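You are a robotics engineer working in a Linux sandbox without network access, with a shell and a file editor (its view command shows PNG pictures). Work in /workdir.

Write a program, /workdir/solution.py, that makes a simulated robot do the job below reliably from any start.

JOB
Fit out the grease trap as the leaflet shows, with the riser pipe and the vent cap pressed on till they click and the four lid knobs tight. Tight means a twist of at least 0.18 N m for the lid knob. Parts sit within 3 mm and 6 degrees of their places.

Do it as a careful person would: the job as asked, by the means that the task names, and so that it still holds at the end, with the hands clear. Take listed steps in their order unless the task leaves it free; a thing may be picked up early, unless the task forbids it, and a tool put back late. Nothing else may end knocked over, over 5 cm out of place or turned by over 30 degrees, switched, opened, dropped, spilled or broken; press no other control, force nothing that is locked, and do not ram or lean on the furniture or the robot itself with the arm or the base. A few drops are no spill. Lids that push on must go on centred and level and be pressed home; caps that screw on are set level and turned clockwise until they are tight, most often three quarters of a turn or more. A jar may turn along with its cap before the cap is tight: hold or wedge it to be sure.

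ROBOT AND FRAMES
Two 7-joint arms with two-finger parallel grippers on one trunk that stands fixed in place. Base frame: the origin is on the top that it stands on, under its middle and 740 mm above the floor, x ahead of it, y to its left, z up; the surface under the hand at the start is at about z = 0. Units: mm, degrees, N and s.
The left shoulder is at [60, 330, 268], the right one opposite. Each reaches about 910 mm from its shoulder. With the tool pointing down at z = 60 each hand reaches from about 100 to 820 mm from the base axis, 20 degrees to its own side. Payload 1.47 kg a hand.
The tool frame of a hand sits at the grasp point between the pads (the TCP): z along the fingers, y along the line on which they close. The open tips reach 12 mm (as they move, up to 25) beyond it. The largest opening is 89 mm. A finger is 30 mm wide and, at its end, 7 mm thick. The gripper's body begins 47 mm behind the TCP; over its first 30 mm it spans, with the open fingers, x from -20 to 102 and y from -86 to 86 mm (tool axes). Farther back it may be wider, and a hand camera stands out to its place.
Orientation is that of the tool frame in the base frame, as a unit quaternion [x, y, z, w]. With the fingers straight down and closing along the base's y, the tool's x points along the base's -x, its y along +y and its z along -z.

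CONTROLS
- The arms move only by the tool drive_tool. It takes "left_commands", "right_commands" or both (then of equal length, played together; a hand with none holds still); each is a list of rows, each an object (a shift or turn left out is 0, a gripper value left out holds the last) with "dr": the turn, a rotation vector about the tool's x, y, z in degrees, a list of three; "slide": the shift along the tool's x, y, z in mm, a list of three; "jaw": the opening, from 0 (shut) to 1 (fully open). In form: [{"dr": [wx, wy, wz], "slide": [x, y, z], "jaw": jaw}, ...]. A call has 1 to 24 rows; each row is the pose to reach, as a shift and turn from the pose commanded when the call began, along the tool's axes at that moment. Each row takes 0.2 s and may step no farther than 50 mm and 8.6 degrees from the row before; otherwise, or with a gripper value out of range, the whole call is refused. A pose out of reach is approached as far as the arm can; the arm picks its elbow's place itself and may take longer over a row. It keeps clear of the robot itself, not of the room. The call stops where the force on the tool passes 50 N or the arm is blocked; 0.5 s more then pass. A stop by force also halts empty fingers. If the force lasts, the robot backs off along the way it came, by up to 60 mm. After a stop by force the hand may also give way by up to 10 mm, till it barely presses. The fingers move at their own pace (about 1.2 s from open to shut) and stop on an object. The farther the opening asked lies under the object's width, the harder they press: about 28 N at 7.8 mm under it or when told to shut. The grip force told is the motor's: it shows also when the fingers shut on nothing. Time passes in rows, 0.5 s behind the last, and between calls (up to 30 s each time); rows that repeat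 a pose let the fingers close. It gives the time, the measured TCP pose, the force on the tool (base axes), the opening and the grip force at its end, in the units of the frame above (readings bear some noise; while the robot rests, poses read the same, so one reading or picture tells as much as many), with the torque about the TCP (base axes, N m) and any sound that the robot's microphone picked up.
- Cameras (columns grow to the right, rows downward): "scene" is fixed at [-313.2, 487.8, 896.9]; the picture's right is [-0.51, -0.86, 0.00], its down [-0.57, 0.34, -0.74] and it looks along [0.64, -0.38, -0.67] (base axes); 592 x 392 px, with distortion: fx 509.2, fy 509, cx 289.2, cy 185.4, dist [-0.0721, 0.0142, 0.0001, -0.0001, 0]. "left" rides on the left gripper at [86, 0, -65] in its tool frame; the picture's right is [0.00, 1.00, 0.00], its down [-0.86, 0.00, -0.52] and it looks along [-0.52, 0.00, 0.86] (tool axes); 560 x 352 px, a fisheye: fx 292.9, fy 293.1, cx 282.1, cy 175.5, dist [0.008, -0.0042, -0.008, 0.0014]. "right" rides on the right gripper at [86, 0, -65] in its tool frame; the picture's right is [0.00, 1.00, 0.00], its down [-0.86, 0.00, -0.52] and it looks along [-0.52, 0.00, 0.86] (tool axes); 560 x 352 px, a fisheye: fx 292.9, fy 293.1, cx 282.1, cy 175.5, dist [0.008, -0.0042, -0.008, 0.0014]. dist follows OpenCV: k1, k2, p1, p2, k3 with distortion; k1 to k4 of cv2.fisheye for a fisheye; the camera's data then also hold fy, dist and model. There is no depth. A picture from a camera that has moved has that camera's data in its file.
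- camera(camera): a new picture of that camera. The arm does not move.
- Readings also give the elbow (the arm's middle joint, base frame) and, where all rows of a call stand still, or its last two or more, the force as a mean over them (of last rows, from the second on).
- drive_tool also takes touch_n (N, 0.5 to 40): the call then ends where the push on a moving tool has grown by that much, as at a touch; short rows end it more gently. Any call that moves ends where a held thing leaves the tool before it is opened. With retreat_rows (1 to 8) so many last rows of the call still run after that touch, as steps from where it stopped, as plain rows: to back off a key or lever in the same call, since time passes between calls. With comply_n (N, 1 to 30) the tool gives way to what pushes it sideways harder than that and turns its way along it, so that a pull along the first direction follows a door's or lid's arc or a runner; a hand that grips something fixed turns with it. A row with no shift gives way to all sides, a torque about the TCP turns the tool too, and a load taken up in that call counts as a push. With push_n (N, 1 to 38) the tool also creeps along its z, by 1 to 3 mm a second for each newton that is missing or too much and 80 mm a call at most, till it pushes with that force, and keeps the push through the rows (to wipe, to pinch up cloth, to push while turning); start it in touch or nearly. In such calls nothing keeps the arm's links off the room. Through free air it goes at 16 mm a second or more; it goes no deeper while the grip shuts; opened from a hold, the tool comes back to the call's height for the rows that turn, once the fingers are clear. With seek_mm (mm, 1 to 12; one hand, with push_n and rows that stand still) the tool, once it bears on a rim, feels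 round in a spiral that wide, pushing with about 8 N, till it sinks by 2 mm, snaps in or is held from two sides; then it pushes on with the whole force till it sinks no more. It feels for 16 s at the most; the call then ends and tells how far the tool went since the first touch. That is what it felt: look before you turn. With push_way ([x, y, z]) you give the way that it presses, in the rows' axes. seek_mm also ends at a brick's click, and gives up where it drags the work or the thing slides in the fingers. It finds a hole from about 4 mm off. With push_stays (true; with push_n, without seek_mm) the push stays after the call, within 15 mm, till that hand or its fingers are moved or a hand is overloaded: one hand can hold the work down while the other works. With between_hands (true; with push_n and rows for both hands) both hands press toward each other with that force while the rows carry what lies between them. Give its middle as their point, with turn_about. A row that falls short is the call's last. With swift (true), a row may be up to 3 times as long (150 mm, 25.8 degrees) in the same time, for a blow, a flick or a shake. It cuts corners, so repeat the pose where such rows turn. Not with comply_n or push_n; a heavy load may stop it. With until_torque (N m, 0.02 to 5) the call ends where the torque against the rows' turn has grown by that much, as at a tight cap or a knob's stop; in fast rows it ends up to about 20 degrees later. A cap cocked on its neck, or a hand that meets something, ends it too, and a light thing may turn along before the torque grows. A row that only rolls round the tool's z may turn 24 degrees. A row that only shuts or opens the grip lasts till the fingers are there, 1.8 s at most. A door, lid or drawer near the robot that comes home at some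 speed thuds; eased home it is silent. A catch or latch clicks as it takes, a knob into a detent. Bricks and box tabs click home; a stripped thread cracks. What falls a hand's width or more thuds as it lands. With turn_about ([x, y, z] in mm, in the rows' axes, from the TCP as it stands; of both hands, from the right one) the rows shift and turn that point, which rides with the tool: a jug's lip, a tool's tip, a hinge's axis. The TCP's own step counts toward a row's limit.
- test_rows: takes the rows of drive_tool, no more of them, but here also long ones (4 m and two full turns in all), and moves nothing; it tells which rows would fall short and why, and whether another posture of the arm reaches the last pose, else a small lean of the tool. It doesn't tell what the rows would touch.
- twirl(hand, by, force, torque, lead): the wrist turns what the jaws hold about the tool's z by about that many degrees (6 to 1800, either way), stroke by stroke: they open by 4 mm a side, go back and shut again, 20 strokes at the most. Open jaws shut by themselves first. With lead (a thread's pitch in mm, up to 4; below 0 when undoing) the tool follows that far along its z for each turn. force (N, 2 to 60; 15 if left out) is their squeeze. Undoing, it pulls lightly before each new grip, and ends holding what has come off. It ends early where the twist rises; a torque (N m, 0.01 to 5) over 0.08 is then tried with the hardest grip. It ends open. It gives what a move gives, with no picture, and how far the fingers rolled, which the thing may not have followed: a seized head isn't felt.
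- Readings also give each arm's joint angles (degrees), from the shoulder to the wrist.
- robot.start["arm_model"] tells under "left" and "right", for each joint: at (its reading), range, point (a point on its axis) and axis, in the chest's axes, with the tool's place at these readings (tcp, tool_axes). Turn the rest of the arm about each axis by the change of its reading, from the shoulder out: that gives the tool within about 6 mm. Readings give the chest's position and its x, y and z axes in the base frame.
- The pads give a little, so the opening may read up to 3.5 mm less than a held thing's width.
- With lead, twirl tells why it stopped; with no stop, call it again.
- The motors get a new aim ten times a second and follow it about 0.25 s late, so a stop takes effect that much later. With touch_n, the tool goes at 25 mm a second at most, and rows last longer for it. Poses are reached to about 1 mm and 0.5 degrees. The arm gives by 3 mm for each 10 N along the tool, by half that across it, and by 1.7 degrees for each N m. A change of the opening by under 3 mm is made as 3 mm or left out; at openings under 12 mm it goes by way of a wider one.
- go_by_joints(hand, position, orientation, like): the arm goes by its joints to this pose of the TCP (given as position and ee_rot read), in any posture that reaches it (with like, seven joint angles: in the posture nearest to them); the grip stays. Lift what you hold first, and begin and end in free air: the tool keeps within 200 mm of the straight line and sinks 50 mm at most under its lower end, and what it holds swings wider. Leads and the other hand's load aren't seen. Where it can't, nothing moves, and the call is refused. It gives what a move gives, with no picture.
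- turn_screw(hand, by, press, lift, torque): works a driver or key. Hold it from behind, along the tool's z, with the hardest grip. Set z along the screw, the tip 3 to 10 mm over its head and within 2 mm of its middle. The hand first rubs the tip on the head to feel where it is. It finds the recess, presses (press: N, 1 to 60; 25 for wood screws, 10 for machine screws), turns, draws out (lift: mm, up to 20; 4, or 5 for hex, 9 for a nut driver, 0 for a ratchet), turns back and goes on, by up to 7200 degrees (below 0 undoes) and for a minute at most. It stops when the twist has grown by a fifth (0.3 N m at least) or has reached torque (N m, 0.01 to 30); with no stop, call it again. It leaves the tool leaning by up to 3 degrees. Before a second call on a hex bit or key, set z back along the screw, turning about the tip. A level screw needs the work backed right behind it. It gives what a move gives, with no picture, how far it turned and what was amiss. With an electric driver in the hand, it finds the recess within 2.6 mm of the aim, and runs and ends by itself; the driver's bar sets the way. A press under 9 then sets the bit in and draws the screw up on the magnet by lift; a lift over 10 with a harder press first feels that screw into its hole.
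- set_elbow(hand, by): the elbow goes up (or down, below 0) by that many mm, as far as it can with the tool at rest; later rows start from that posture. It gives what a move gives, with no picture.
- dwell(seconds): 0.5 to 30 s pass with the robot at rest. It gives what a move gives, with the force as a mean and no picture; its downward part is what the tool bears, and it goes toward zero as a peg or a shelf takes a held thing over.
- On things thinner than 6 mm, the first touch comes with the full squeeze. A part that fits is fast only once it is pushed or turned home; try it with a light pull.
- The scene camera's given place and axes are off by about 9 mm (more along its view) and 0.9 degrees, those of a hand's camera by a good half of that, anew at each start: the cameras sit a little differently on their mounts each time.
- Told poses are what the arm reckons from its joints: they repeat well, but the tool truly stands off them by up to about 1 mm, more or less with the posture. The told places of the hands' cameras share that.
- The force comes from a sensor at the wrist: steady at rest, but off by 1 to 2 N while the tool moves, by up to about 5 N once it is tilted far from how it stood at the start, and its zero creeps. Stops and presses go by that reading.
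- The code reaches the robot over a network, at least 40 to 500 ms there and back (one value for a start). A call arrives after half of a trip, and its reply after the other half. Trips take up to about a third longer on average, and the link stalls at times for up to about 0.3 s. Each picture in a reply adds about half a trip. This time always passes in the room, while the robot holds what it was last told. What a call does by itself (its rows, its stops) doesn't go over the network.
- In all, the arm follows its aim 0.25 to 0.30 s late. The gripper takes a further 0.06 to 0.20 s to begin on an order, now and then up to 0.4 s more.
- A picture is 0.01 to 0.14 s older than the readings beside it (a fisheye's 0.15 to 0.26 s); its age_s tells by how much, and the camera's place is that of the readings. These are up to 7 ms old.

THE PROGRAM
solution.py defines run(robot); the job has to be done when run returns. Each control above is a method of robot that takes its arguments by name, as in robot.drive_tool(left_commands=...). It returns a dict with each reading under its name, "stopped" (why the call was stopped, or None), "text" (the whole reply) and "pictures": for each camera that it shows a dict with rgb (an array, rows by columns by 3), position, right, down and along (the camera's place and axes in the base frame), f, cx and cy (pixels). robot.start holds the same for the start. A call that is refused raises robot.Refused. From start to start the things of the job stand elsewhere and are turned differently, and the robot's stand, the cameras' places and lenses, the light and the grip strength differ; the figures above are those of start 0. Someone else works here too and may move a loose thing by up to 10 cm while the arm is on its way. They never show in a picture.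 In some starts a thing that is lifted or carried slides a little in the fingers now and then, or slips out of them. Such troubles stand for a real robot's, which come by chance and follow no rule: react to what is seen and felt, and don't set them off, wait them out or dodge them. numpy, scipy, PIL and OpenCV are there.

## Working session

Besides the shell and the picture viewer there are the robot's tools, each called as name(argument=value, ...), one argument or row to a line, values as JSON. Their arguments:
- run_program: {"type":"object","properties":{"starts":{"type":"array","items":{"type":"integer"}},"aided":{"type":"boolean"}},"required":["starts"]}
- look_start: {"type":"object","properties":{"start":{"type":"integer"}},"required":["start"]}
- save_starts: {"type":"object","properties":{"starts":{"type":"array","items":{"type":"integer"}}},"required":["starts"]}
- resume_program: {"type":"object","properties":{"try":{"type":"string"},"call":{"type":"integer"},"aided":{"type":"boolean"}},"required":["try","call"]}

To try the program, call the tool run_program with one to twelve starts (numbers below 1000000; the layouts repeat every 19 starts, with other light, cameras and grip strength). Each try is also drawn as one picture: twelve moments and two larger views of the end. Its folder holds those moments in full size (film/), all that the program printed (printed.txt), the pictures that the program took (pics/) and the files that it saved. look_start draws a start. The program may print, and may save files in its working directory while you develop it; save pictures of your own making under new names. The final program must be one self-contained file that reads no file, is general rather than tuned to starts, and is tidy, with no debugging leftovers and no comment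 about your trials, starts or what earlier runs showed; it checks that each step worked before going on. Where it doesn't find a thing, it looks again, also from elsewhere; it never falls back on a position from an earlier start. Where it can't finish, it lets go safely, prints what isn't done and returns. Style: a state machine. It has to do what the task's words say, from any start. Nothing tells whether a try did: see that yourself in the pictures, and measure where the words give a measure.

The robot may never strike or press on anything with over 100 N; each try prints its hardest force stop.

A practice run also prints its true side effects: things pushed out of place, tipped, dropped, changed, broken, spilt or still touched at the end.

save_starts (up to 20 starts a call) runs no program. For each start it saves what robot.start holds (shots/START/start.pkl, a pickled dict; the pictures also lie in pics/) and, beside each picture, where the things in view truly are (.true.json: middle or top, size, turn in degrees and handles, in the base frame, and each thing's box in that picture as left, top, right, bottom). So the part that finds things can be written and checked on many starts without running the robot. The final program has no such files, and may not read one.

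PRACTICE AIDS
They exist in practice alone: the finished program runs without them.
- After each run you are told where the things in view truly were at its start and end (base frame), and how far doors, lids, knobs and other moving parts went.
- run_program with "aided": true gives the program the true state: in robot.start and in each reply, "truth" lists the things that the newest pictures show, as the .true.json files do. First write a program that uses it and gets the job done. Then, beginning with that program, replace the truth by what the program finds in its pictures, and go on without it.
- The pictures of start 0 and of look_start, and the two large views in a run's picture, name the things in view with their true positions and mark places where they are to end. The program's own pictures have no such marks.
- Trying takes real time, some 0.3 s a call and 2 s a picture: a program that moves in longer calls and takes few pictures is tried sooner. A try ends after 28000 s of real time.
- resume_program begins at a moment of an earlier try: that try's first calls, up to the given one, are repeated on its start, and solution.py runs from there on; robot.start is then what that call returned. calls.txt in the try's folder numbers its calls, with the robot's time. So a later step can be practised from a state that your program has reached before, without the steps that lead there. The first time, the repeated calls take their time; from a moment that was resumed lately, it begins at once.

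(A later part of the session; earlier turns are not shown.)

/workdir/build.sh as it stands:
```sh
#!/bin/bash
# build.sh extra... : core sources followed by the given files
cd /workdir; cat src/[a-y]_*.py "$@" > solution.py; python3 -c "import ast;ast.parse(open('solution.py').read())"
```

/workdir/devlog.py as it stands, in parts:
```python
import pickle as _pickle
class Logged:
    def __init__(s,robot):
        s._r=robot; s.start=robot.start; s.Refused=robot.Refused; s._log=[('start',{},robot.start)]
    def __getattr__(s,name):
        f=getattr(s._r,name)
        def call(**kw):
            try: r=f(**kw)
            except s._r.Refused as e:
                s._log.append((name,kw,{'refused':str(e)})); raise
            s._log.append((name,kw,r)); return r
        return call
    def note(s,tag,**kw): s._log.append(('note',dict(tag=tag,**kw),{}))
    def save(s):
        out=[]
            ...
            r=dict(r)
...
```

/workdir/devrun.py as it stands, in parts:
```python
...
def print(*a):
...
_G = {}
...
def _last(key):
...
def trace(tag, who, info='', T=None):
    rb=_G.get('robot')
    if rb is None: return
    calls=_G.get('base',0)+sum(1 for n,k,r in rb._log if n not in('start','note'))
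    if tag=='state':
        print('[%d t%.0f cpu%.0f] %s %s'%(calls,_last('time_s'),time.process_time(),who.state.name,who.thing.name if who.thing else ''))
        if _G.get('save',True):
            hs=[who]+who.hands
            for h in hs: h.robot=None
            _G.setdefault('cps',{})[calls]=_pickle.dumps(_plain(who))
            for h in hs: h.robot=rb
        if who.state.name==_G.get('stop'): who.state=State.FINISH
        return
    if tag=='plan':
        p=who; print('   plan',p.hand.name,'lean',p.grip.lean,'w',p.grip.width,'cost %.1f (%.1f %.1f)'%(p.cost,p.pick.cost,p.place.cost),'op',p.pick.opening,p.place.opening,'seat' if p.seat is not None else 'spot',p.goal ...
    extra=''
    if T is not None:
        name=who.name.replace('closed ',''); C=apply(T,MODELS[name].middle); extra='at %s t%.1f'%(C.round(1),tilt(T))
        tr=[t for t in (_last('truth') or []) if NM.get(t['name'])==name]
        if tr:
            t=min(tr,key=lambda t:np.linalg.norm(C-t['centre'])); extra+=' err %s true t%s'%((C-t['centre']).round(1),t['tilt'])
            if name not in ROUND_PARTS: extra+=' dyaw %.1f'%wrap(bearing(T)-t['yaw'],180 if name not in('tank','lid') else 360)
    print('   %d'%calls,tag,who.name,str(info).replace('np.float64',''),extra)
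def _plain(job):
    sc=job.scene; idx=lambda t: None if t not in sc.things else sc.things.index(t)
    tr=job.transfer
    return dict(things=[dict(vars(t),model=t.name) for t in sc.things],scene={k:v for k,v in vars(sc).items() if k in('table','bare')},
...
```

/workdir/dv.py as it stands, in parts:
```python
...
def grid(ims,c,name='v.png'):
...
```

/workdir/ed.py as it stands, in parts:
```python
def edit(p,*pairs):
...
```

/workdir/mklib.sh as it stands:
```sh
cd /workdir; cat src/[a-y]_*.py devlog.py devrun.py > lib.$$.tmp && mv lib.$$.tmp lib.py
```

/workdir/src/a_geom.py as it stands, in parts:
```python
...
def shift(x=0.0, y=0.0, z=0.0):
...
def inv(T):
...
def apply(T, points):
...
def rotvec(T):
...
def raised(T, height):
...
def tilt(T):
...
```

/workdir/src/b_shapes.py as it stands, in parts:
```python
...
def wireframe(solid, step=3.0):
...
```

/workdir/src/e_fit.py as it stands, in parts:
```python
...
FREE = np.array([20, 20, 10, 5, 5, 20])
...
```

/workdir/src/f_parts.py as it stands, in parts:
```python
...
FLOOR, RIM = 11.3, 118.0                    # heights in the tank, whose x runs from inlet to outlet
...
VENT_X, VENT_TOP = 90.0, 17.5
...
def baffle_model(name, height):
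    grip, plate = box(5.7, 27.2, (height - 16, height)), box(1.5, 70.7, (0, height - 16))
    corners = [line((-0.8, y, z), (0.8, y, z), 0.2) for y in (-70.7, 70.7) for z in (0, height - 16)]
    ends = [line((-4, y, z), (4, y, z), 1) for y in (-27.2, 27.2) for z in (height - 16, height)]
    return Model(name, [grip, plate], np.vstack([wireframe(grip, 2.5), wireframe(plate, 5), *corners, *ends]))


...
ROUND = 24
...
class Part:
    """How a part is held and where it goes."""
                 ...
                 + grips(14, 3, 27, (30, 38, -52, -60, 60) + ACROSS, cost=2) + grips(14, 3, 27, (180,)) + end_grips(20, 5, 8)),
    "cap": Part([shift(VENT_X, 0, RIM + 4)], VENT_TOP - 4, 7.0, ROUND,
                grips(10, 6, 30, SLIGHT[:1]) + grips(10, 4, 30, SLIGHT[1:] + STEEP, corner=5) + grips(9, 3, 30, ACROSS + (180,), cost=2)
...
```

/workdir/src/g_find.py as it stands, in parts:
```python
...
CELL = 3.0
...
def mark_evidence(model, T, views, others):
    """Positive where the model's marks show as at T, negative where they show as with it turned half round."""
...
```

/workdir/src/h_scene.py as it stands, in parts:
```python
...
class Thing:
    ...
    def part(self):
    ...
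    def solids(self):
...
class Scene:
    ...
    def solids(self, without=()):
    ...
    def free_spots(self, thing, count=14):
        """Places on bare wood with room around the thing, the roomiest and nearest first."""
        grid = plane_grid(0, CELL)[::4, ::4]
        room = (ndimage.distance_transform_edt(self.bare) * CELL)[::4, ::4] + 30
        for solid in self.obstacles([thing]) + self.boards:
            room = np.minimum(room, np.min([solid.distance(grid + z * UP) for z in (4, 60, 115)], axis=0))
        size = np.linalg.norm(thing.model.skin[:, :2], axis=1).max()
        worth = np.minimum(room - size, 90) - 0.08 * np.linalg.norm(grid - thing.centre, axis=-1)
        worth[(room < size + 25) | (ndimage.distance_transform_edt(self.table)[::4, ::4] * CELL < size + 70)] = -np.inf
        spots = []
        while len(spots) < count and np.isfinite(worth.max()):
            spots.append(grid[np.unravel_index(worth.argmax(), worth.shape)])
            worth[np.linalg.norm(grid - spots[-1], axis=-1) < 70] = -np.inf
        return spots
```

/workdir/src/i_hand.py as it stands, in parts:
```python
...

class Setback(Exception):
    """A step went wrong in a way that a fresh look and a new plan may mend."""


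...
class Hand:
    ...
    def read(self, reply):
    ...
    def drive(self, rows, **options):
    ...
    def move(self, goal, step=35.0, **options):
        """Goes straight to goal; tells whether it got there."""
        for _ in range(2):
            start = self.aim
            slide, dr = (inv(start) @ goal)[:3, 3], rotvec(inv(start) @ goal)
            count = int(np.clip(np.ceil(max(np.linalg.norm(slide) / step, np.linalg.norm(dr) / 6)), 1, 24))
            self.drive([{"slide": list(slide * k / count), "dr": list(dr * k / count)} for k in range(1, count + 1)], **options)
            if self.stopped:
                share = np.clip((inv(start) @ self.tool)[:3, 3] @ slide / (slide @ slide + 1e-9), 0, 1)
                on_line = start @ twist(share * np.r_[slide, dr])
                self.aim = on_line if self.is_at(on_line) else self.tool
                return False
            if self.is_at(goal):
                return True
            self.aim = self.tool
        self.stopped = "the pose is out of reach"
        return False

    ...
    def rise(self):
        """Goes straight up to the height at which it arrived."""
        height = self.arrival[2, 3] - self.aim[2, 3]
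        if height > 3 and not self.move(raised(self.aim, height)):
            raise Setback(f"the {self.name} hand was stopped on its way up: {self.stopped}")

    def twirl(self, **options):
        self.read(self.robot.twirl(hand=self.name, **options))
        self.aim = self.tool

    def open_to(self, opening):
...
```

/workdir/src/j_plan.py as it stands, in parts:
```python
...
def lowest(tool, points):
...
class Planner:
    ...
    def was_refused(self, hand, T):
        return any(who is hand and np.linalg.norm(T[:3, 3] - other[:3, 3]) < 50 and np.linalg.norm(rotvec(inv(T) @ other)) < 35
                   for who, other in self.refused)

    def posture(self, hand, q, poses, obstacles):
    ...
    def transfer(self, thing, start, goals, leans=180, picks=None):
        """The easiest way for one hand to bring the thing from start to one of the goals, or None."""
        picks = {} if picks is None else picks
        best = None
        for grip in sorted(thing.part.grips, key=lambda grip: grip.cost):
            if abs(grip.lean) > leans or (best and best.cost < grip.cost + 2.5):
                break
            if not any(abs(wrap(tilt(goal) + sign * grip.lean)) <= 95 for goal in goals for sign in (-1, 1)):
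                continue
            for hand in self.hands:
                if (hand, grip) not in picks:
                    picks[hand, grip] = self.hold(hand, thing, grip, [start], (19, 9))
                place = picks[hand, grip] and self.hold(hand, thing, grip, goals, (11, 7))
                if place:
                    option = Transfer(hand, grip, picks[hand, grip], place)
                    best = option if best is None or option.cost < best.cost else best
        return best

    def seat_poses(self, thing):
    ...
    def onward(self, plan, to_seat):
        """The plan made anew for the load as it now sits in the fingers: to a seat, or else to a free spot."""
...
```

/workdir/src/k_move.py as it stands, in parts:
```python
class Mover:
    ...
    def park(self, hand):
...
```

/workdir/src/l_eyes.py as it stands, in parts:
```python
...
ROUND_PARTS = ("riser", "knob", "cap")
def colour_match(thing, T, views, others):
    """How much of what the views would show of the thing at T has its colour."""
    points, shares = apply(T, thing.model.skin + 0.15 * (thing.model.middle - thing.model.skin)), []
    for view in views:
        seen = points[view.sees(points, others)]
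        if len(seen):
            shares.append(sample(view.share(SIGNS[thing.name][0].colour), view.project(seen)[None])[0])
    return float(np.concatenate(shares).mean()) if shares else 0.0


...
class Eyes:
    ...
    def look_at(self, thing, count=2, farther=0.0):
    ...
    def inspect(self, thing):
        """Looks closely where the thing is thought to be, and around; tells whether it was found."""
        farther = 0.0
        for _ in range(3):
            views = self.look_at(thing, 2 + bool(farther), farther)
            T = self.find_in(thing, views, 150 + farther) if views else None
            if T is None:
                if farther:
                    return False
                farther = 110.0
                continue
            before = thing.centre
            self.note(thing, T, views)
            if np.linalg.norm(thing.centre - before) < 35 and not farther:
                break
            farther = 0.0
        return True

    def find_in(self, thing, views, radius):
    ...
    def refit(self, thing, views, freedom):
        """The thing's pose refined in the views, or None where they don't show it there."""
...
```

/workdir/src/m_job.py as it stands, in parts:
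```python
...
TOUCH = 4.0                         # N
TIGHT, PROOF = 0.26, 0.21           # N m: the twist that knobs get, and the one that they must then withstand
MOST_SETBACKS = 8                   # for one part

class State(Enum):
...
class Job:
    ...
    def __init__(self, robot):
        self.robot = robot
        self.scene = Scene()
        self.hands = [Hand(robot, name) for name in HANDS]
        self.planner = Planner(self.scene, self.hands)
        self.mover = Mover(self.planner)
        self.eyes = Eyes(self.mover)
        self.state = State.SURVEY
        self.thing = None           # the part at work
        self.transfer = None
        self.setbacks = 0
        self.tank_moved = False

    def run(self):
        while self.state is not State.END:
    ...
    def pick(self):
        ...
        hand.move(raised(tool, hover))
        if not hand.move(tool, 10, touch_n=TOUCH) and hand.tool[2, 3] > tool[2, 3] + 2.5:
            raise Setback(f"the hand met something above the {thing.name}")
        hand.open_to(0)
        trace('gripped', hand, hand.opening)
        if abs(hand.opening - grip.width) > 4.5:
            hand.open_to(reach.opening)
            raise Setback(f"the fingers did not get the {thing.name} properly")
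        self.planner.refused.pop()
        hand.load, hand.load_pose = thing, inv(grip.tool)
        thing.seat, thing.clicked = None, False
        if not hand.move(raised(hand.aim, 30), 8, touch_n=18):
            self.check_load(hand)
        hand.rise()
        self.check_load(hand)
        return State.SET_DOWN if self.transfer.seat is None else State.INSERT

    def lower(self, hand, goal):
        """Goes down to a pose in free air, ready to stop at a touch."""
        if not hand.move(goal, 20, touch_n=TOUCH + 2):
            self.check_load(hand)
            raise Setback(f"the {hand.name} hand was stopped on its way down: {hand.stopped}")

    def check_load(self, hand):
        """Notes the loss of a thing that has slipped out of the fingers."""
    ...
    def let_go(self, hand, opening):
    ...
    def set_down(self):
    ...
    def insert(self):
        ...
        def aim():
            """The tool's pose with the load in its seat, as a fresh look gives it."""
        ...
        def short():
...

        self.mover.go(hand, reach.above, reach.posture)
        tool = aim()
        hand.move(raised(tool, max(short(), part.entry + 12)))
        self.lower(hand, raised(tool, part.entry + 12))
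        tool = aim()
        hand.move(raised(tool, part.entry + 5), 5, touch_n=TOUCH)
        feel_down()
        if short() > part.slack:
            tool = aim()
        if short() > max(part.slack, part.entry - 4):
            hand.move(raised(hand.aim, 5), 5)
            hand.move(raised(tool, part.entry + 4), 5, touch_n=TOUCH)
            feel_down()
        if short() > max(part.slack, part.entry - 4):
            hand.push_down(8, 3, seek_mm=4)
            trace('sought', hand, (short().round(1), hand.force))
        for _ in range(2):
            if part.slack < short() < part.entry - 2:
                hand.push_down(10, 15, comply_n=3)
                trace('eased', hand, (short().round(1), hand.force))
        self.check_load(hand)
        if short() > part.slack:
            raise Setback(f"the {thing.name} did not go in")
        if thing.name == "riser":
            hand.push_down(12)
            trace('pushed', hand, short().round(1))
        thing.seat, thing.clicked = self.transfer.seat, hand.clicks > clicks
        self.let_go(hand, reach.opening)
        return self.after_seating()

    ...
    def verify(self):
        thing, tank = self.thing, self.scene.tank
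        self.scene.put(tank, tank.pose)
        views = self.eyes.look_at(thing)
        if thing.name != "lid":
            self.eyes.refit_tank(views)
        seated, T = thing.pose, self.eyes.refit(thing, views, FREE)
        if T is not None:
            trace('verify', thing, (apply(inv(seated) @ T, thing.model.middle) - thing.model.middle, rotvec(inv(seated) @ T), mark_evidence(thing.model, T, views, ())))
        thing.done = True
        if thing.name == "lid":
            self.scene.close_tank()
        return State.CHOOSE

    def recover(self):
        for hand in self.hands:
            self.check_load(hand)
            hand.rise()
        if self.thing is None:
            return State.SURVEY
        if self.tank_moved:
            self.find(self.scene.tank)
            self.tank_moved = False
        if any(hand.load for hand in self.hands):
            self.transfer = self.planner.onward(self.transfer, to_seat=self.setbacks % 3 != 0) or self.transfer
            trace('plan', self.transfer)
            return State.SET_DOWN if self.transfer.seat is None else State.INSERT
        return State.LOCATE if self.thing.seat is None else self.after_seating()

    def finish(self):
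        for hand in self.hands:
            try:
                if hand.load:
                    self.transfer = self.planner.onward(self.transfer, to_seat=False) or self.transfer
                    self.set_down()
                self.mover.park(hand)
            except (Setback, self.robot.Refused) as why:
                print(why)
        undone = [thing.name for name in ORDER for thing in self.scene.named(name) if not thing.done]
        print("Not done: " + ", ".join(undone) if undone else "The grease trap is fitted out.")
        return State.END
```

```bash
cd /workdir && cat src/d_view.py src/e_fit.py src/g_find.py
```

```text
# ---------------------------------------------------------------------------
# Hand cameras and their pictures
# ---------------------------------------------------------------------------

WOOD = np.array([1.125, 1.0, 0.845])         # the table's colour under white light


class Camera:
    """A fisheye on a gripper; its mount and colour balance are refined by calibrate()."""

    def __init__(self, picture):
        self.focal = np.array([picture["f"], picture["fy"]])
        self.centre = np.array([picture["cx"], picture["cy"]])
        self.series = np.r_[np.asarray(picture["dist"])[::-1], 1.0]
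        self.size = np.array(picture["rgb"].shape[1::-1])
        self.mount = NOMINAL_MOUNT
        self.gains = np.ones(3)

    def pixels(self, points):
        radius = np.hypot(points[..., 0], points[..., 1]) + 1e-9
        angle = np.arctan2(radius, points[..., 2])
        bent = angle * np.polyval(self.series, np.minimum(angle, 1.3) ** 2)
        return self.centre + self.focal * points[..., :2] * (bent / radius)[..., None]

    def rays(self, pixels):
        xy = (pixels - self.centre) / self.focal
        angle = bent = np.linalg.norm(xy, axis=-1, keepdims=True) + 1e-9
        for _ in range(4):
            angle = bent / np.polyval(self.series, angle ** 2)
        return np.concatenate([xy * np.sin(angle) / bent, np.cos(angle)], axis=-1)

    def covers(self, pixels, border=3):
        inside = np.all((pixels > border) & (pixels < self.size - 1 - border), axis=-1)
        return inside & (np.linalg.norm((pixels - self.centre) / self.focal, axis=-1) < 1.02)


def sample(image, pixels):
    shape = pixels.shape[:-1]
    grid = pixels.reshape(-1, shape[-1], 2).astype(np.float32)
    values = cv2.remap(image, grid, None, cv2.INTER_LINEAR, borderMode=cv2.BORDER_REPLICATE)
    return values.reshape(shape + image.shape[2:])


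class View:
    """One picture, with the tool pose and opening it was taken at."""

    def __init__(self, camera, rgb, tool, opening, load=()):
        self.camera, self.rgb, self.tool, self.opening = camera, rgb, tool, opening
        self.gripper = moved(fingers(opening) + PALM[:1] + list(load), tool)

    @property
    def eye(self):
        return self.tool @ self.camera.mount

    def project(self, points):
        return self.camera.pixels(apply(inv(self.eye), points))

    def on_plane(self, pixels, z):
        eye = self.eye
        way = self.camera.rays(np.asarray(pixels, float)) @ eye[:3, :3].T
        return eye[:3, 3] + way * (z - eye[2, 3]) / way[..., 2:]

    def sees(self, points, solids=(), grow=1.5):
        """Which points are in the picture and hidden neither by the gripper nor by the solids."""
        seen = self.camera.covers(self.project(points))
        for solid in [*self.gripper, *solids]:
            seen[seen] = ~solid.hides(points[seen], self.eye[:3, 3], grow)
        return seen

    def clear_pixels(self, solids=(), grow=2.5):
        """A mask of the pixels that show neither the gripper nor the solids."""
        grid = np.stack(np.meshgrid(*(np.arange(1, n, 3) for n in self.camera.size)), axis=-1).astype(float)
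        eye = self.eye
        far = eye[:3, 3] + 1500 * self.camera.rays(grid) @ eye[:3, :3].T
        clear = self.camera.covers(grid)
        for solid in [*self.gripper, *solids]:
            clear[clear] = ~solid.hides(far[clear], eye[:3, 3], grow)
        return cv2.resize(clear.astype(np.float32), tuple(self.camera.size))

    @cached_property
    def tones(self):
        """The picture in logarithms of balanced colour."""
        smooth = cv2.GaussianBlur(self.rgb.astype(np.float32), (0, 0), 0.7)
        return np.log(smooth * self.camera.gains.astype(np.float32) + 12)

    def share(self, colour):
        """How far each pixel has the named colour, from 0 to 1."""
        level = self.tones[..., 1]
        red, yellow = self.tones[..., 0] - level, level - self.tones[..., 2]
        plain = ramp(red, -0.15, -0.08) * ramp(yellow, -0.25, -0.15)
        return {
            "red": lambda: ramp(red, 0.35, 0.6) * ramp(yellow, 0.35, 0.2),
            "orange": lambda: ramp(red, 0.4, 0.55) * ramp(yellow, 0.25, 0.4),
            "yellow": lambda: ramp(yellow, 0.45, 0.65) * ramp(red, 0.55, 0.4),
            "green": lambda: ramp(red, -0.08, -0.15) * ramp(yellow, -0.08, 0),
            "blue": lambda: ramp(yellow, -0.15, -0.3),
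            "wood": lambda: ramp(red + yellow, 0.1, 0.17) * ramp(red, 0.4, 0.3) * ramp(yellow, 0.6, 0.45),
            "paper": lambda: ramp(red + yellow, 0.22, 0.14) * plain,
            "grey": lambda: ramp(red + yellow, 0.16, 0.08) * plain,
            "dark": lambda: ramp(cv2.blur(level, (41, 41)) - level, 0.15, 0.5),
            "black": lambda: plain * ramp(yellow, 0.6, 0.4) * np.maximum(
                ramp(np.percentile(level[::4, ::4], 70) - level, 0.25, 0.8), 0.8 * ramp(red + yellow, 0.16, 0.08)),
        }[colour]().astype(np.float32)


def plane_grid(z, step, x=(-80, 720), y=(-960, 960)):
    X, Y = np.meshgrid(np.arange(*x, step), np.arange(*y, step), indexing="ij")
    return np.stack([X, Y, np.full(X.shape, z)], axis=-1).astype(float)


def search_edges(view, tones, edges, reach):
    """Looks across each predicted edge for the nearest strong one.

    Gives the pixels found, the normals, and a strength from 0 to 1."""
    pixels = view.project(edges[:, :3])
    along = unit(view.project(edges[:, :3] + 0.5 * edges[:, 3:]) - pixels)
    normal = along[:, ::-1] * (-1, 1)
    offsets = np.arange(-reach - 1.5, reach + 1.51, 0.5)
    across = pixels[:, None] + offsets[:, None] * normal[:, None]
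    profile = sum(sample(tones, across + side * along[:, None]) for side in (-1.2, 0, 1.2)) / 3
    change = profile[:, 4:] - profile[:, :-4]
    grey = change.mean(axis=-1)
    slope = np.sqrt(grey ** 2 + 1.5 * ((change - grey[..., None]) ** 2).sum(axis=-1))
    peak = (slope[:, 1:-1] >= slope[:, :-2]) & (slope[:, 1:-1] > slope[:, 2:])
    strength = slope[:, 1:-1] ** 2 / (slope[:, 1:-1] ** 2 + 0.12 ** 2)
    best = np.argmax(peak * strength * np.exp(-(offsets[3:-3] / reach) ** 2), axis=1)
    rows = np.arange(len(edges))
    a, b, c = (slope[rows, best + k] for k in range(3))
    offset = offsets[3:-3][best] + 0.25 * np.clip((a - c) / np.minimum(a - 2 * b + c, -1e-6), -1, 1)
    return pixels + offset[:, None] * normal, normal, (peak * strength)[rows, best]


# ---------------------------------------------------------------------------
# Calibration of a hand camera against the table's grain and its own fingers
# ---------------------------------------------------------------------------

def balance_colours(camera, views):
    """Wood is the most common warm colour around the robot; it serves as the colour reference."""
    grid = plane_grid(0, 12, (0, 640), (-450, 450)).reshape(-1, 3)
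    colours = np.vstack([sample(v.rgb, v.project(grid[v.sees(grid)])[None])[0] for v in views]).astype(float)
    colours = colours[(colours.max(axis=1) < 250) & (colours.min(axis=1) > 50)]
    warmth = colours[:, 0] / colours[:, 2]
    low, high = np.percentile(warmth, (60, 88))
    wood = colours[(warmth >= low) & (warmth <= high)]
    camera.gains = WOOD / np.median(wood / wood[:, 1:2], axis=0)


def is_wood(tones):
    red, blue = tones[..., 0] - tones[..., 1], tones[..., 1] - tones[..., 2]
    return (red > -0.03) & (red < 0.27) & (blue > -0.02) & (blue < 0.47)


def match_grain(views, reach, step=1.5, half=10):
    """Spots on the table that two views both show, as rows (view, view, pixel, pixel)."""
    grid = plane_grid(0, step)
    maps = []
    for view in views:
        pixels = view.project(grid)
        tones = sample(view.tones, pixels)
        steep = unit(view.eye[:3, 3] - grid)[..., 2] > 0.55
        usable = (sample(view.clear_pixels(), pixels) > 0.99) & steep & is_wood(cv2.blur(tones, (5, 5)))
        usable = cv2.erode(usable.astype(np.uint8), np.ones((2 * half + 1,) * 2))
        edge = half + reach + 1
        usable[:edge] = usable[-edge:] = usable[:, :edge] = usable[:, -edge:] = 0
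        grain = tones[..., 1] + tones[..., 2]
        maps.append((cv2.GaussianBlur(grain, (0, 0), 0.8) - cv2.GaussianBlur(grain, (0, 0), 4), usable))
    matches = []
    for i, j in itertools.combinations(range(len(views)), 2):
        spots = cv2.goodFeaturesToTrack(maps[i][0], 50, 0.02, 14, mask=maps[i][1] & maps[j][1], blockSize=7)
        for col, row in [] if spots is None else spots[:, 0].astype(int):
            patch, field_ = (maps[k][0][row - n:row + n + 1, col - n:col + n + 1] for k, n in ((i, half), (j, half + reach)))
            score = cv2.matchTemplate(field_, patch, cv2.TM_CCOEFF_NORMED)
            r, c = np.unravel_index(score.argmax(), score.shape)
            if score[r, c] < 0.75 or min(r, c) == 0 or max(r, c) == 2 * reach:
                continue
            n = score[r - 1:r + 2, c - 1:c + 2].astype(float)
            mixed = (n[2, 2] + n[0, 0] - n[0, 2] - n[2, 0]) / 4
            curve = np.array([[n[2, 1] + n[0, 1] - 2 * n[1, 1], mixed], [mixed, n[1, 2] + n[1, 0] - 2 * n[1, 1]]])
            if np.linalg.eigvalsh(curve)[1] < -0.02:
                move = np.array([r, c]) - reach - np.linalg.solve(curve, [n[2, 1] - n[0, 1], n[1, 2] - n[1, 0]]) / 2
                spot = grid[row, col]
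                matches.append([i, j, *views[i].project(spot), *views[j].project(spot + [*move * step, 0])])
    return np.array(matches).reshape(-1, 6)


def finger_outline(opening):
    """The straight outlines of the open fingers as the camera sees them."""
    edges = []
    for s in (-1, 1):
        pad = s * opening / 2 + 0.6
        edges += [line((16, pad + 3 * s, 9.05), (16, pad + 6 * s, 9.05), 0.4),
                  line((10, pad, 10.3), (-10, pad, 10.3), 1.5),
                  line((-14.25, pad, 6), (-14.25, pad, -10), 1.5),
                  line((16, pad + 6.4 * s, 8), (16, pad + 6.4 * s, 0), 1.0)]
    return np.vstack(edges)


def calibrate(camera, views):
    """Refines the camera's mount; gives the median mismatch on the table in mm."""
    balance_colours(camera, views)
    tools = np.array([view.tool for view in views])
    blend = View(camera, np.percentile([view.rgb for view in views], 75, axis=0), np.eye(4), views[0].opening)
    edges = finger_outline(np.mean([view.opening for view in views]))
    six = np.zeros(6)
    for reach, finger_reach in ((13, 0), (4, 7), (0, 3)):
        if reach:
            matches = match_grain(views, reach)
            pairs = [(matches[:, k].astype(int), camera.rays(matches[:, 2 + 2 * k:4 + 2 * k])) for k in (0, 1)]
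        found, normal, strength = search_edges(blend, blend.tones, edges, max(finger_reach, 1))

        def misfit(six):
            mount = NOMINAL_MOUNT @ twist(six)
            spots = []
            for index, rays in pairs:
                eyes = (tools @ mount)[index]
                way = (eyes[:, :3, :3] @ rays[..., None])[..., 0]
                spots.append(eyes[:, :2, 3] - way[:, :2] * eyes[:, 2:3, 3] / way[:, 2:])
            off = np.sum((camera.pixels(apply(inv(mount), edges[:, :3])) - found) * normal, axis=1)
            return np.r_[(spots[0] - spots[1]).ravel(), off * strength * bool(finger_reach), six / [60, 60, 60, 6, 6, 6]]

        weights = np.r_[np.full(2 * len(matches), min(1, 100 / max(len(matches), 1))), np.ones(len(edges) + 6)]
        fit = least_squares(misfit, six, f_scale=0.7,
                            loss=lambda z: weights * np.array([np.log1p(z), 1 / (1 + z), -1 / (1 + z) ** 2]))
        six = fit.x
        camera.mount = NOMINAL_MOUNT @ twist(six)
    return np.median(np.abs(fit.fun[:2 * len(matches)])) if len(matches) > 40 else np.inf


# ---------------------------------------------------------------------------
# Fitting a model's edges to pictures
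# ---------------------------------------------------------------------------

@dataclass
class Model:
    """A thing in its own frame: origin in the middle of its foot, z up."""
    name: str
    solids: list
    edges: np.ndarray
    barrels: list = field(default_factory=list)     # cylinders whose flanks count as edges
    marks: list = field(default_factory=list)       # pairs of points and a colour that tell its ends apart

    @cached_property
    def skin(self):
        return skin(self.solids, 12)

    @cached_property
    def middle(self):
        return (self.skin.min(axis=0) + self.skin.max(axis=0)) / 2

    def outline(self, T, view, others=()):
        """The edges that view shows of the model at T, in the model's frame."""
        eye = apply(inv(T), view.eye[:3, 3])
        edges = np.vstack([self.edges] + [flanks(barrel, eye) for barrel in self.barrels])
        seen = view.sees(apply(T, edges[:, :3]), others)
        for solid in self.solids:
            seen[seen] = ~solid.hides(edges[seen, :3], eye, -0.45)
        return edges[seen]


def placed(T, edges):
    return np.hstack([apply(T, edges[:, :3]), edges[:, 3:] @ T[:3, :3].T])


# How far a fit may move a pose: shifts in mm, then turns in degrees.
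SLIDE = np.array([20, 20, 0, 0, 0, 0])
PLANAR = np.array([20, 20, 0, 0, 0, 20])
LEVEL = np.array([20, 20, 10, 0, 0, 20])
FREE = np.array([20, 20, 10, 5, 5, 20])


def fit_pose(model, T, views, freedom, reaches=(6, 4, 2.5, 2), others=(), axes=np.eye(3)):
    """Moves the model from T onto the edges in the views.

    Gives the pose and its support, the share of its visible edges that the pictures bear out."""
    free = np.asarray(freedom) > 0
    stiffness = np.diag(1 / np.asarray(freedom, float)[free] ** 2)
    tones = [view.tones for view in views]
    total, support = np.zeros(6), 0.0
    for reach in reaches:
        centre = apply(T, model.middle)
        rows, misses, strengths = [], [], []
        for view, tone in zip(views, tones):
            edges = placed(T, model.outline(T, view, others))
            if len(edges) < 8:
                continue
            found, normal, strength = search_edges(view, tone, edges, reach)
            pixels = view.project(edges[:, :3])
            slope = np.stack([np.sum((view.project(edges[:, :3] + step) - pixels) * normal, axis=1)
                              for step in np.eye(3)], axis=1)
            rows.append(np.hstack([slope @ axes, np.radians(np.cross(edges[:, :3] - centre, slope)) @ axes]))
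            misses.append(np.sum((found - pixels) * normal, axis=1))
            strengths.append(strength)
        if not rows:
            return T, 0.0
        J, miss, strength = np.vstack(rows)[:, free], np.concatenate(misses), np.concatenate(strengths)
        step = np.zeros(free.sum())
        for scale in np.geomspace(reach, reach / 3, 5):
            weight = strength / (1 + ((miss - J @ step) / scale) ** 2) ** 2
            step = np.linalg.solve((J.T * weight) @ J + stiffness, (J.T * weight) @ miss - stiffness @ total[free])
        support = float(np.mean(strength * np.exp(-((miss - J @ step) / 1.2) ** 2)))
        six = np.zeros(6)
        six[free] = step
        total += six
        frame = pose(centre, axes)
        T = frame @ twist(six) @ inv(frame) @ T
    return T, support


# ---------------------------------------------------------------------------
# Finding things
# ---------------------------------------------------------------------------

CELL = 3.0


@dataclass
class Sign:
    """How a thing in one attitude shows from above: a patch of colour at some height."""
    colour: str
    height: float
    half: tuple                     # half the patch's length and width, or its radius
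    attitudes: list                 # the thing's poses that give this patch, seen from its middle on the ground


def on_side(length, radius, angle=90):
    return shift(z=radius) @ turn(y=angle) @ shift(z=-length / 2)


def both_ways(T):
    return [T, turn(z=180) @ T]


def round_attitudes(length, radius, count):
    return [np.eye(4), on_side(length, length / 2, 180)] + [turn(z=360 * k / count) @ on_side(length, radius) for k in range(count)]


ROUGHLY = [turn(z=yaw) for yaw in (0, -4, 4, -8, 8)]

SIGNS = {
    "tank": [Sign("grey", RIM, (135, 96), [np.eye(4)])],
    "closed tank": [Sign("grey", RIM + LID_THICKNESS, (135, 96), [np.eye(4)])],
    "lid": [Sign("grey", 17, (135, 96), [shift(z=10), np.eye(4)])],
    "leaflet": [Sign("paper", 0, (45, 210), both_ways(shift(x=-45)))],
    "inlet baffle": [Sign("red", 98, (7, 27), ROUGHLY)],
    "outlet baffle": [Sign("blue", 94, (7, 27), ROUGHLY)],
    "basket": [Sign("yellow", 60, (34, 64), ROUGHLY)],
    "riser": [Sign("grey", 20, (27, 20), both_ways(on_side(52, 19.3))),
              Sign("grey", 45, (21,), [np.eye(4), on_side(52, 26, 180)])],
    "knob": [Sign("black", 14, (15,), round_attitudes(20, 13.5, 8))],
    "cap": [Sign("blue", 12, (16,), round_attitudes(19, 15, 8))],
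}


def overhead(views, masks, colours, z):
    """The mean share of the colours on the plane at height z, and how well each cell was seen."""
    grid = plane_grid(z, CELL)
    total, weight = np.zeros((2,) + grid.shape[:2], np.float32)
    for view, mask in zip(views, masks):
        eye = view.eye[:3, 3]
        near = np.hypot(grid[..., 0] - eye[0], grid[..., 1] - eye[1]) < 2.3 * (eye[2] - z)
        if not near.any():
            continue
        window = tuple(slice(k.min(), k.max() + 1) for k in np.nonzero(near))
        pixels = view.project(grid[window])
        seen = ramp(sample(mask, pixels), 0.8, 1) * ramp(unit(eye - grid[window])[..., 2], 0.4, 0.8)
        seen *= view.camera.covers(pixels)
        total[window] += seen * sample(sum(view.share(colour) for colour in colours), pixels)
        weight[window] += seen
    return total / (weight + 1e-3), np.minimum(weight, 1)


def best_run(values):
    """The slice with the largest sum."""
    sums = np.r_[0, np.cumsum(values)]
    end = np.argmax(sums - np.minimum.accumulate(sums))
    return slice(np.argmin(sums[:end + 1]), end)


def patch_kernels(half, yaw, border):
    """The inside of a patch and a border around it, on the overhead grid."""
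    n = int((np.linalg.norm(half) + 1.5 * border + 3) / CELL)
    cells = np.stack(np.mgrid[-n:n + 1, -n:n + 1, 0:1], axis=-1)[:, :, 0] * CELL
    shape = cylinder(half[0], (-999, 999)) if len(half) == 1 else box(*half, 999).moved(turn(z=yaw))
    distance = shape.distance(cells)
    inside = ramp(distance, 1, -2) * (distance > -2 * border)
    around = ramp(distance, 0, 3) * (distance < border + 2)
    return [(kernel / kernel.sum()).astype(np.float32) for kernel in (inside, around)]


def spot(sign, views, masks, ground, region, count):
    """The likeliest places of a sign, as pairs of a score and the pose of the patch's middle on the ground."""
    share, seen = overhead(views, masks, [sign.colour], ground + sign.height)
    small = max(sign.half) < 40
    yaws = [0] if len(sign.half) == 1 else np.arange(0, 180, 10 if small else 4)
    scores = []
    for yaw in yaws:
        inside, around = ([cv2.filter2D(image, -1, kernel, borderType=cv2.BORDER_CONSTANT) for image in (share * seen, seen)]
                          for kernel in patch_kernels(sign.half, yaw, 8 if small else 14))
        scores.append(inside[0] / np.maximum(inside[1], 0.6) - (around[0] + 0.02) / (around[1] + 0.04))
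    best, which = np.max(scores, axis=0) * region, np.argmax(scores, axis=0)
    grid, places = plane_grid(ground, CELL), []
    while len(places) < count and best.max() > 0.25:
        cell = np.unravel_index(best.argmax(), best.shape)
        places.append((float(best[cell]), flat(*grid[cell], yaws[which[cell]])))
        best[np.linalg.norm(grid - grid[cell], axis=-1) < 1.7 * max(sign.half)] = 0
    return places


def view_worth(model, T, view, others):
    """Grows with how many of the model's edges the view shows, and how large."""
    pixels = view.project(apply(T, model.outline(T, view, others)[:, :3])).astype(np.float32)
    return len(pixels) * np.sqrt(cv2.contourArea(cv2.convexHull(pixels))) if len(pixels) > 2 else 0.0


def best_views(model, T, views, others, count):
    worth = [view_worth(model, T, view, others) for view in views]
    return [views[k] for k in np.argsort(worth)[::-1][:count] if worth[k] > 0.25 * max(worth)]


def match(model, guesses, views, others, freedom):
    """Fits each guess; gives the pairs of pose and support, the best first."""
    fits = [fit_pose(model, T, views, freedom, (7, 4), others) for T in guesses]
    fits = [fit_pose(model, T, views, freedom, (3, 2, 2), others) for T, _ in sorted(fits, key=lambda fit: -fit[1])[:4]]
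    return sorted(fits, key=lambda fit: -fit[1])


END_FOR_END = shift(z=52) @ turn(y=180)
HALF_TURN = turn(z=180)


def mark_evidence(model, T, views, others):
    """Positive where the model's marks show as at T, negative where they show as with it turned half round."""
    evidence = 0.0
    for view, (marks, colour), (sign, P) in itertools.product(views, model.marks, ((1, T), (-1, T @ HALF_TURN))):
        points = apply(P, marks)
        points = points[view.sees(points, others) & view.sees(points, moved(model.solids, P), -1.0)]
        if len(points) > 3:
            evidence += 2 * sign * float(sample(view.share(colour), view.project(points)[None]).mean())
    return evidence


def socket_evidence(T, views, others):
    """Positive where the riser's wide socket lies at the foot of T, negative where it lies at the top.

    The socket shows by its width and by the thin line of its step."""
    widths, lines = [], []
    for view in views:
        eye = apply(inv(T), view.eye[:3, 3])
        if not 27 < angle_between(eye - (0, 0, 26), UP) < 153:
            continue
        swell = []
        for zone in ((2, 14), (38, 50)):
            edges = flanks(cylinder(19.2, zone), eye, 1.0)
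            points, outward = apply(T, edges[:, :3]), unit(edges[:, :3] * (1, 1, 0)) @ T[:3, :3].T
            found, normal, strength = search_edges(view, view.tones, placed(T, edges), 4)
            pixels = view.project(points)
            offset = np.sum((found - pixels) * normal, axis=1) / np.sum((view.project(points + outward) - pixels) * normal, axis=1)
            offset[~view.sees(points, others) | (strength < 0.15)] = np.nan
            swell.append([np.nanmedian(side) if np.isfinite(side).sum() > 4 else np.nan for side in offset.reshape(2, -1)])
        widths.append(np.clip(np.sum(np.subtract(*swell)) / 2, -1, 1))
        contrast = []
        for z in (16, 36):
            arc = ring(19.2, z, count=90)[:, :3]
            arc = arc[(np.sum(unit(arc * (1, 1, 0)) * unit(eye - arc), axis=1) > 0.25) & view.sees(apply(T, arc), others)]
            if len(arc) < 10:
                break
            strips = apply(T, arc[:, None] + np.arange(-4, 4.1, 0.25)[:, None] * UP)
            profile = sample(view.tones, view.project(strips)).mean(axis=(0, 2))
            contrast.append(np.abs(2 * profile[6:-6] - profile[:-12] - profile[12:]).max())
        if len(contrast) == 2:
            lines.append(np.clip((contrast[0] - contrast[1]) / 0.08, -1, 1))
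    return float(np.nansum(widths) + np.sum(lines))
```

```bash
cd /workdir && cat ed.py && cat > e1.py <<'EOF'
from ed import edit
edit('src/i_hand.py',
('''        """Goes straight up to the height at which it arrived."""
        height = self.arrival[2, 3] - self.aim[2, 3]
        if height > 3 and not self.move(raised(self.aim, height)):
            raise Setback(f"the {self.name} hand was stopped on its way up: {self.stopped}")
''','''        """Goes straight up to the height at which it arrived, or as near to it as the arm can."""
        height = self.arrival[2, 3] - self.aim[2, 3]
        if height > 3 and not self.move(raised(self.aim, height)):
            if self.stopped != OUT_OF_REACH:
                raise Setback(f"the {self.name} hand was stopped on its way up: {self.stopped}")
            self.arrival = self.tool
'''),
('''self.stopped = "the pose is out of reach"''','''self.stopped = OUT_OF_REACH'''),
('''class Setback(Exception):''','''OUT_OF_REACH = "the pose is out of reach"


class Setback(Exception):'''),
('''        self.read(self.robot.twirl(hand=self.name, **options))
        self.aim = self.tool
''','''        """Tells whether the turning ended at the twist asked for."""
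        self.read(self.robot.twirl(hand=self.name, **options))
        self.aim = self.tool
        return "torque" in self.stopped
'''))
edit('src/h_scene.py',
('''        worth[(room < size + 25) | (ndimage.distance_transform_edt(self.table)[::4, ::4] * CELL < size + 70)] = -np.inf
''','''        inland = ndimage.distance_transform_edt(np.pad(self.table, 1))[1:-1:4, 1:-1:4] * CELL
        worth[(room < size + 25) | (inland < size + 90) | (grid[..., 0] < 130)] = -np.inf
'''))
edit('src/f_parts.py',
('''Part([shift(VENT_X, 0, RIM + 4)], VENT_TOP - 4, 7.0, ROUND,''','''Part([shift(VENT_X, 0, RIM + 6)], VENT_TOP - 6, 5.0, ROUND,'''),
('''wireframe(plate, 5), *corners, *ends]))''','''wireframe(plate, 5), *corners, *ends]), painted=1)'''))
edit('src/e_fit.py',
('''
    @cached_property
    def skin(self):''','''    painted: int = None                             # how many of the solids bear its colour, if not all

    @cached_property
    def skin(self):'''),
('''    def outline(self, T, view, others=()):''','''    @cached_property
    def paint(self):
        """Points just under its coloured surface."""
        points = skin(self.solids[:self.painted], 6 if self.painted else 12)
        return points + 0.15 * ((points.min(axis=0) + points.max(axis=0)) / 2 - points)

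    def outline(self, T, view, others=()):'''))
edit('src/l_eyes.py',
('''apply(T, thing.model.skin + 0.15 * (thing.model.middle - thing.model.skin)), []''','''apply(T, thing.model.paint), []'''))
edit('src/j_plan.py',
('''        return any(who is hand and np.linalg.norm(T[:3, 3] - other[:3, 3]) < 50 and np.linalg.norm(rotvec(inv(T) @ other)) < 35
                   for who, other in self.refused)
''','''        near = [other for who, other in self.refused if who is hand and np.linalg.norm(T[:3, 3] - other[:3, 3]) < 50]
        return len(near) > 2 or any(np.linalg.norm(rotvec(inv(T) @ other)) < 35 for other in near)
'''))
edit('src/m_job.py',
('''TIGHT, PROOF = 0.26, 0.21           # N m: the twist that knobs get, and the one that they must then withstand
''','''SNUG, FIRM = 0.3, 0.45              # N m; well over the twist asked for, since the wrist's reading is jumpy
'''),
('''        for _ in range(4):
            hand.twirl(by=1800, force=20, torque=TIGHT, lead=1.0)
            trace('twirl', hand, (hand.stopped, (hand.tool[2, 3] - tool[2, 3]).round(1), hand.joints[6]))
            if "torque" in hand.stopped:
                break
        hand.open_to(0)
        before = hand.aim
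        hand.drive([{"dr": [0, 0, 1.5 * k]} for k in range(1, 17)], until_torque=PROOF)
        trace('proof', hand, (hand.stopped[:70], hand.moment, hand.opening, rotvec(inv(before) @ hand.tool).round(1)))
        tight = "torque" in hand.stopped
        hand.open_to(44)
''','''        tight = any(hand.twirl(by=1800, force=20, torque=SNUG, lead=1.0) for _ in range(3))
        trace('twirl', hand, (tight, (hand.tool[2, 3] - tool[2, 3]).round(1), hand.joints[6]))
        if tight:
            holds = [hand.twirl(by=45, force=20, torque=FIRM) for _ in range(2)]
            trace('twirl', hand, holds)
            tight = holds[-1] or hand.twirl(by=30, force=20, torque=SNUG)
        trace('twist', hand)
        hand.open_to(44)
'''),
('''        if short() > part.slack:
            raise Setback(f"the {thing.name} did not go in")''','''        if short() > part.slack:
            thing.certainty = 0.0
            raise Setback(f"the {thing.name} did not go in")'''),
('''        if T is not None:
            trace('verify', thing, (apply(inv(seated) @ T, thing.model.middle) - thing.model.middle, rotvec(inv(seated) @ T), mark_evidence(thing.model, T, views, ())))
        thing.done = True
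''','''        if T is None:
            thing.seat = None
            raise Setback(f"the {thing.name} is not to be seen in its place")
        off = apply(inv(seated) @ T, thing.model.middle) - thing.model.middle
        trace('verify', thing, (off, rotvec(inv(seated) @ T), mark_evidence(thing.model, T, views, ())))
        if np.linalg.norm(off[:2]) > 5 or abs(off[2]) > 2.8 or tilt(T) > 7 or mark_evidence(thing.model, T, views, ()) < -1:
            self.doubts += 1
            if self.doubts > 2 or (self.doubts > 1 and thing.name not in ROUND_PARTS):
                thing.pose, thing.seat, thing.certainty = T, None, 0.0
            raise Setback(f"the {thing.name} does not sit right")
        thing.done = True
'''),
('''        views = self.eyes.look_at(thing)
        if thing.name''','''        views = self.eyes.look_at(thing, 2 + bool(self.doubts))
        if thing.name'''),
('''        self.setbacks = 0
        self.tank_moved = False
''','''        self.setbacks = 0
        self.doubts = 0             # how often it was seen to sit wrong since it was put in
        self.tank_moved = False
'''),
('''        thing.seat, thing.clicked = self.transfer.seat, hand.clicks > clicks
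''','''        thing.seat, thing.clicked, self.doubts = self.transfer.seat, hand.clicks > clicks, 0
'''),
('''        for hand in self.hands:
            try:
                if hand.load:
                    self.transfer = self.planner.onward(self.transfer, to_seat=False) or self.transfer
                    self.set_down()
                self.mover.park(hand)
            except (Setback, self.robot.Refused) as why:
                print(why)
''','''        for hand, step in itertools.product(self.hands, (self.put_aside, self.put_straight_down, self.mover.park)):
            try:
                step(hand)
            except (Setback, self.robot.Refused) as why:
                print(f"Setback in {self.state.name}: {why}")
'''),
('''        return State.END
''','''        return State.END

    def put_aside(self, hand):
        plan = hand.load and self.planner.onward(self.transfer, to_seat=False)
        if plan:
            self.transfer = plan
            self.set_down()

    def put_straight_down(self, hand):
        if hand.load:
            hand.move(raised(hand.aim, -lowest(hand.aim, hand.skin(16))), 15, touch_n=TOUCH)
            self.let_go(hand, hand.opening + 12)
'''))
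edit('devrun.py',
('''    extra=\'\'
''','''    extra=\'\'
    if tag in('twirl','twist'):
        yaw=lambda:[(t['yaw'],t['centre'][2]) for t in (_last('truth') or []) if 'knob' in t['name'] and np.linalg.norm(who.tool[:2,3]-t['centre'][:2])<15]
        extra=str(yaw())
        if tag=='twist':
            if not _G.get('probe'): return
            who.open_to(0); ms=[]
            for k in range(8):
                who.drive([{'dr':[0,0,0.75]},{'dr':[0,0,1.5]}]); ms.append(round(who.moment[2],2))
            extra+=' %s mean %.2f then %s'%(ms,np.mean(ms[2:]),yaw())
'''))
EOF
python3 e1.py; grep -n "import" devrun.py | head -3; cat tr.sh
```

```text
def edit(p,*pairs):
    p='/workdir/'+p; s=open(p).read()
    for a,b in pairs:
        assert s.count(a)==1,(p,a,s.count(a))
        s=s.replace(a,b)
    open(p,'w').write(s)
3:import os, time, traceback, builtins
# tr.sh dir from to [extra filter]
awk -v a=$2 -v b=$3 '{n=$1; gsub(/\[/,"",n); if (n+0>0) c=n+0; if (c>=a && c<=b) print}' /workdir/runs/$1/trace.txt | sed 's/array//g; s/ true t/ T/; s/  */ /g' | cut -c1-${W:-190} | grep -v "${4:-zzzz}"
```

```bash
cd /workdir && cat > e2.py <<'EOF'
from ed import edit
s=open('src/m_job.py').read()
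a=s.index('        seated, T = thing.pose, self.eyes.refit(thing, views, FREE)'); b=s.index('        thing.done = True')
s=s[:a]+'''        T = self.eyes.refit(thing, views, FREE)
        if T is None or not self.sits_right(T, views):
            self.doubts += 1
            if self.doubts > 1 and thing.name not in ROUND_PARTS:
                thing.seat, thing.certainty = None, 0.0
            raise Setback(f"the {thing.name} is not seen to sit right")
'''+s[b:]
s=s.replace('''    def recover(self):''','''    def sits_right(self, T, views):
        model = self.thing.model
        off = apply(T, model.middle) - self.thing.centre
        trace('verify', self.thing, (off, round(tilt(T), 1), round(mark_evidence(model, T, views, ()), 1)))
        return np.linalg.norm(off[:2]) < 5 and abs(off[2]) < 2.8 and tilt(T) < 7 and mark_evidence(model, T, views, ()) > -1

    def recover(self):''')
open('src/m_job.py','w').write(s)
edit('src/m_job.py',
('''        self.planner.refused.pop()
        hand.load, hand.load_pose''','''        hand.load, hand.load_pose'''),
('''            self.check_load(hand)
        hand.rise()
        self.check_load(hand)
        return State.SET_DOWN''','''            self.check_load(hand)
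            hand.move(tool, 10, touch_n=TOUCH)
            self.let_go(hand, reach.opening)
            raise Setback(f"the {thing.name} does not come up freely")
        self.planner.refused.pop()
        self.lift(hand)
        return State.SET_DOWN'''),
('''    def lower(self, hand, goal):''','''    def lift(self, hand):
        try:
            hand.rise()
        finally:
            self.check_load(hand)

    def lower(self, hand, goal):'''),
('''            self.check_load(hand)
            hand.rise()
        if self.thing is None:''','''            self.lift(hand)
        if self.thing is None:'''))
EOF
python3 e2.py; echo "dict(probe=True)" > cfg.txt; ./build.sh devlog.py devrun.py; sed -n '/019_start23/p' /dev/null; grep -n -i -B6 -A12 "slipped" runs/019_start23/trace.txt | cut -c1-200 | head -60
```

```text
23-[60 t146 cpu44] PICK riser
24-   65 refit riser (0.44, 1.0, 0.6) at [417.1 -74.9  19.3] t90.0 err [-0.9 -0.9  0.3] true t92
25-   65 way riser (2.0, (6.0)) at [417.1 -74.9  19.3] t90.0 err [-0.9 -0.9  0.3] true t92
26-   68 gripped right 40.0 
27-[70 t178 cpu44] SET_DOWN riser
28-   73 load riser [(0.47, [-1.5, 0.3, 1.5, 0.0, -0.0, -0.0]), (0.6, [-1.6, 0.2, 1.6, 0.0, -2.2, 0.0])] at [579.  107.3 202.8] t92.2 err [ 0.  -1.7 -1.2] true t92
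29:Setback in SET_DOWN: the riser slipped out of the fingers
30-[74 t189 cpu44] RECOVER riser
31-[75 t191 cpu44] LOCATE riser
32-   81 inspect riser [(0.37, 0.46), (0.09, 0.18), (0.07, 0.15), (0.06, 0.09), (0.0, 0.02)] at [479.4  93.7  20.9] t102.0 err [ 1.4 -1.3 -3.1] true t106
33-   81 way riser (0.4, (0.4)) at [479.4  93.7  20.9] t102.0 err [ 1.4 -1.3 -3.1] true t106
34-   87 inspect riser [(0.33, 0.47), (0.08, 0.22), (0.27, 0.48)] at [478.7  93.6  23.4] t105.2 err [ 0.7 -1.4 -0.6] true t106
35-   87 way riser (2.0, (2.5)) at [478.5  93.5  23.5] t105.8 err [ 0.5 -1.5 -0.5] true t106
36-[87 t213 cpu47] PLAN riser
37-   plan left lean 45 w 37 cost 11.1 (3.8 2.4) op 56 48 spot [556. 204.  -0.] tilt 0
38-[87 t213 cpu51] PICK riser
39-   96 refit riser (0.45, 1.0, 1.9) at [478.6  95.1  23.5] t105.8 err [ 0.6  0.1 -0.5] true t106
40-   96 way riser (2.0, (4.5)) at [478.6  95.1  23.5] t105.8 err [ 0.6  0.1 -0.5] true t106
41-   99 gripped left 37.2 
```

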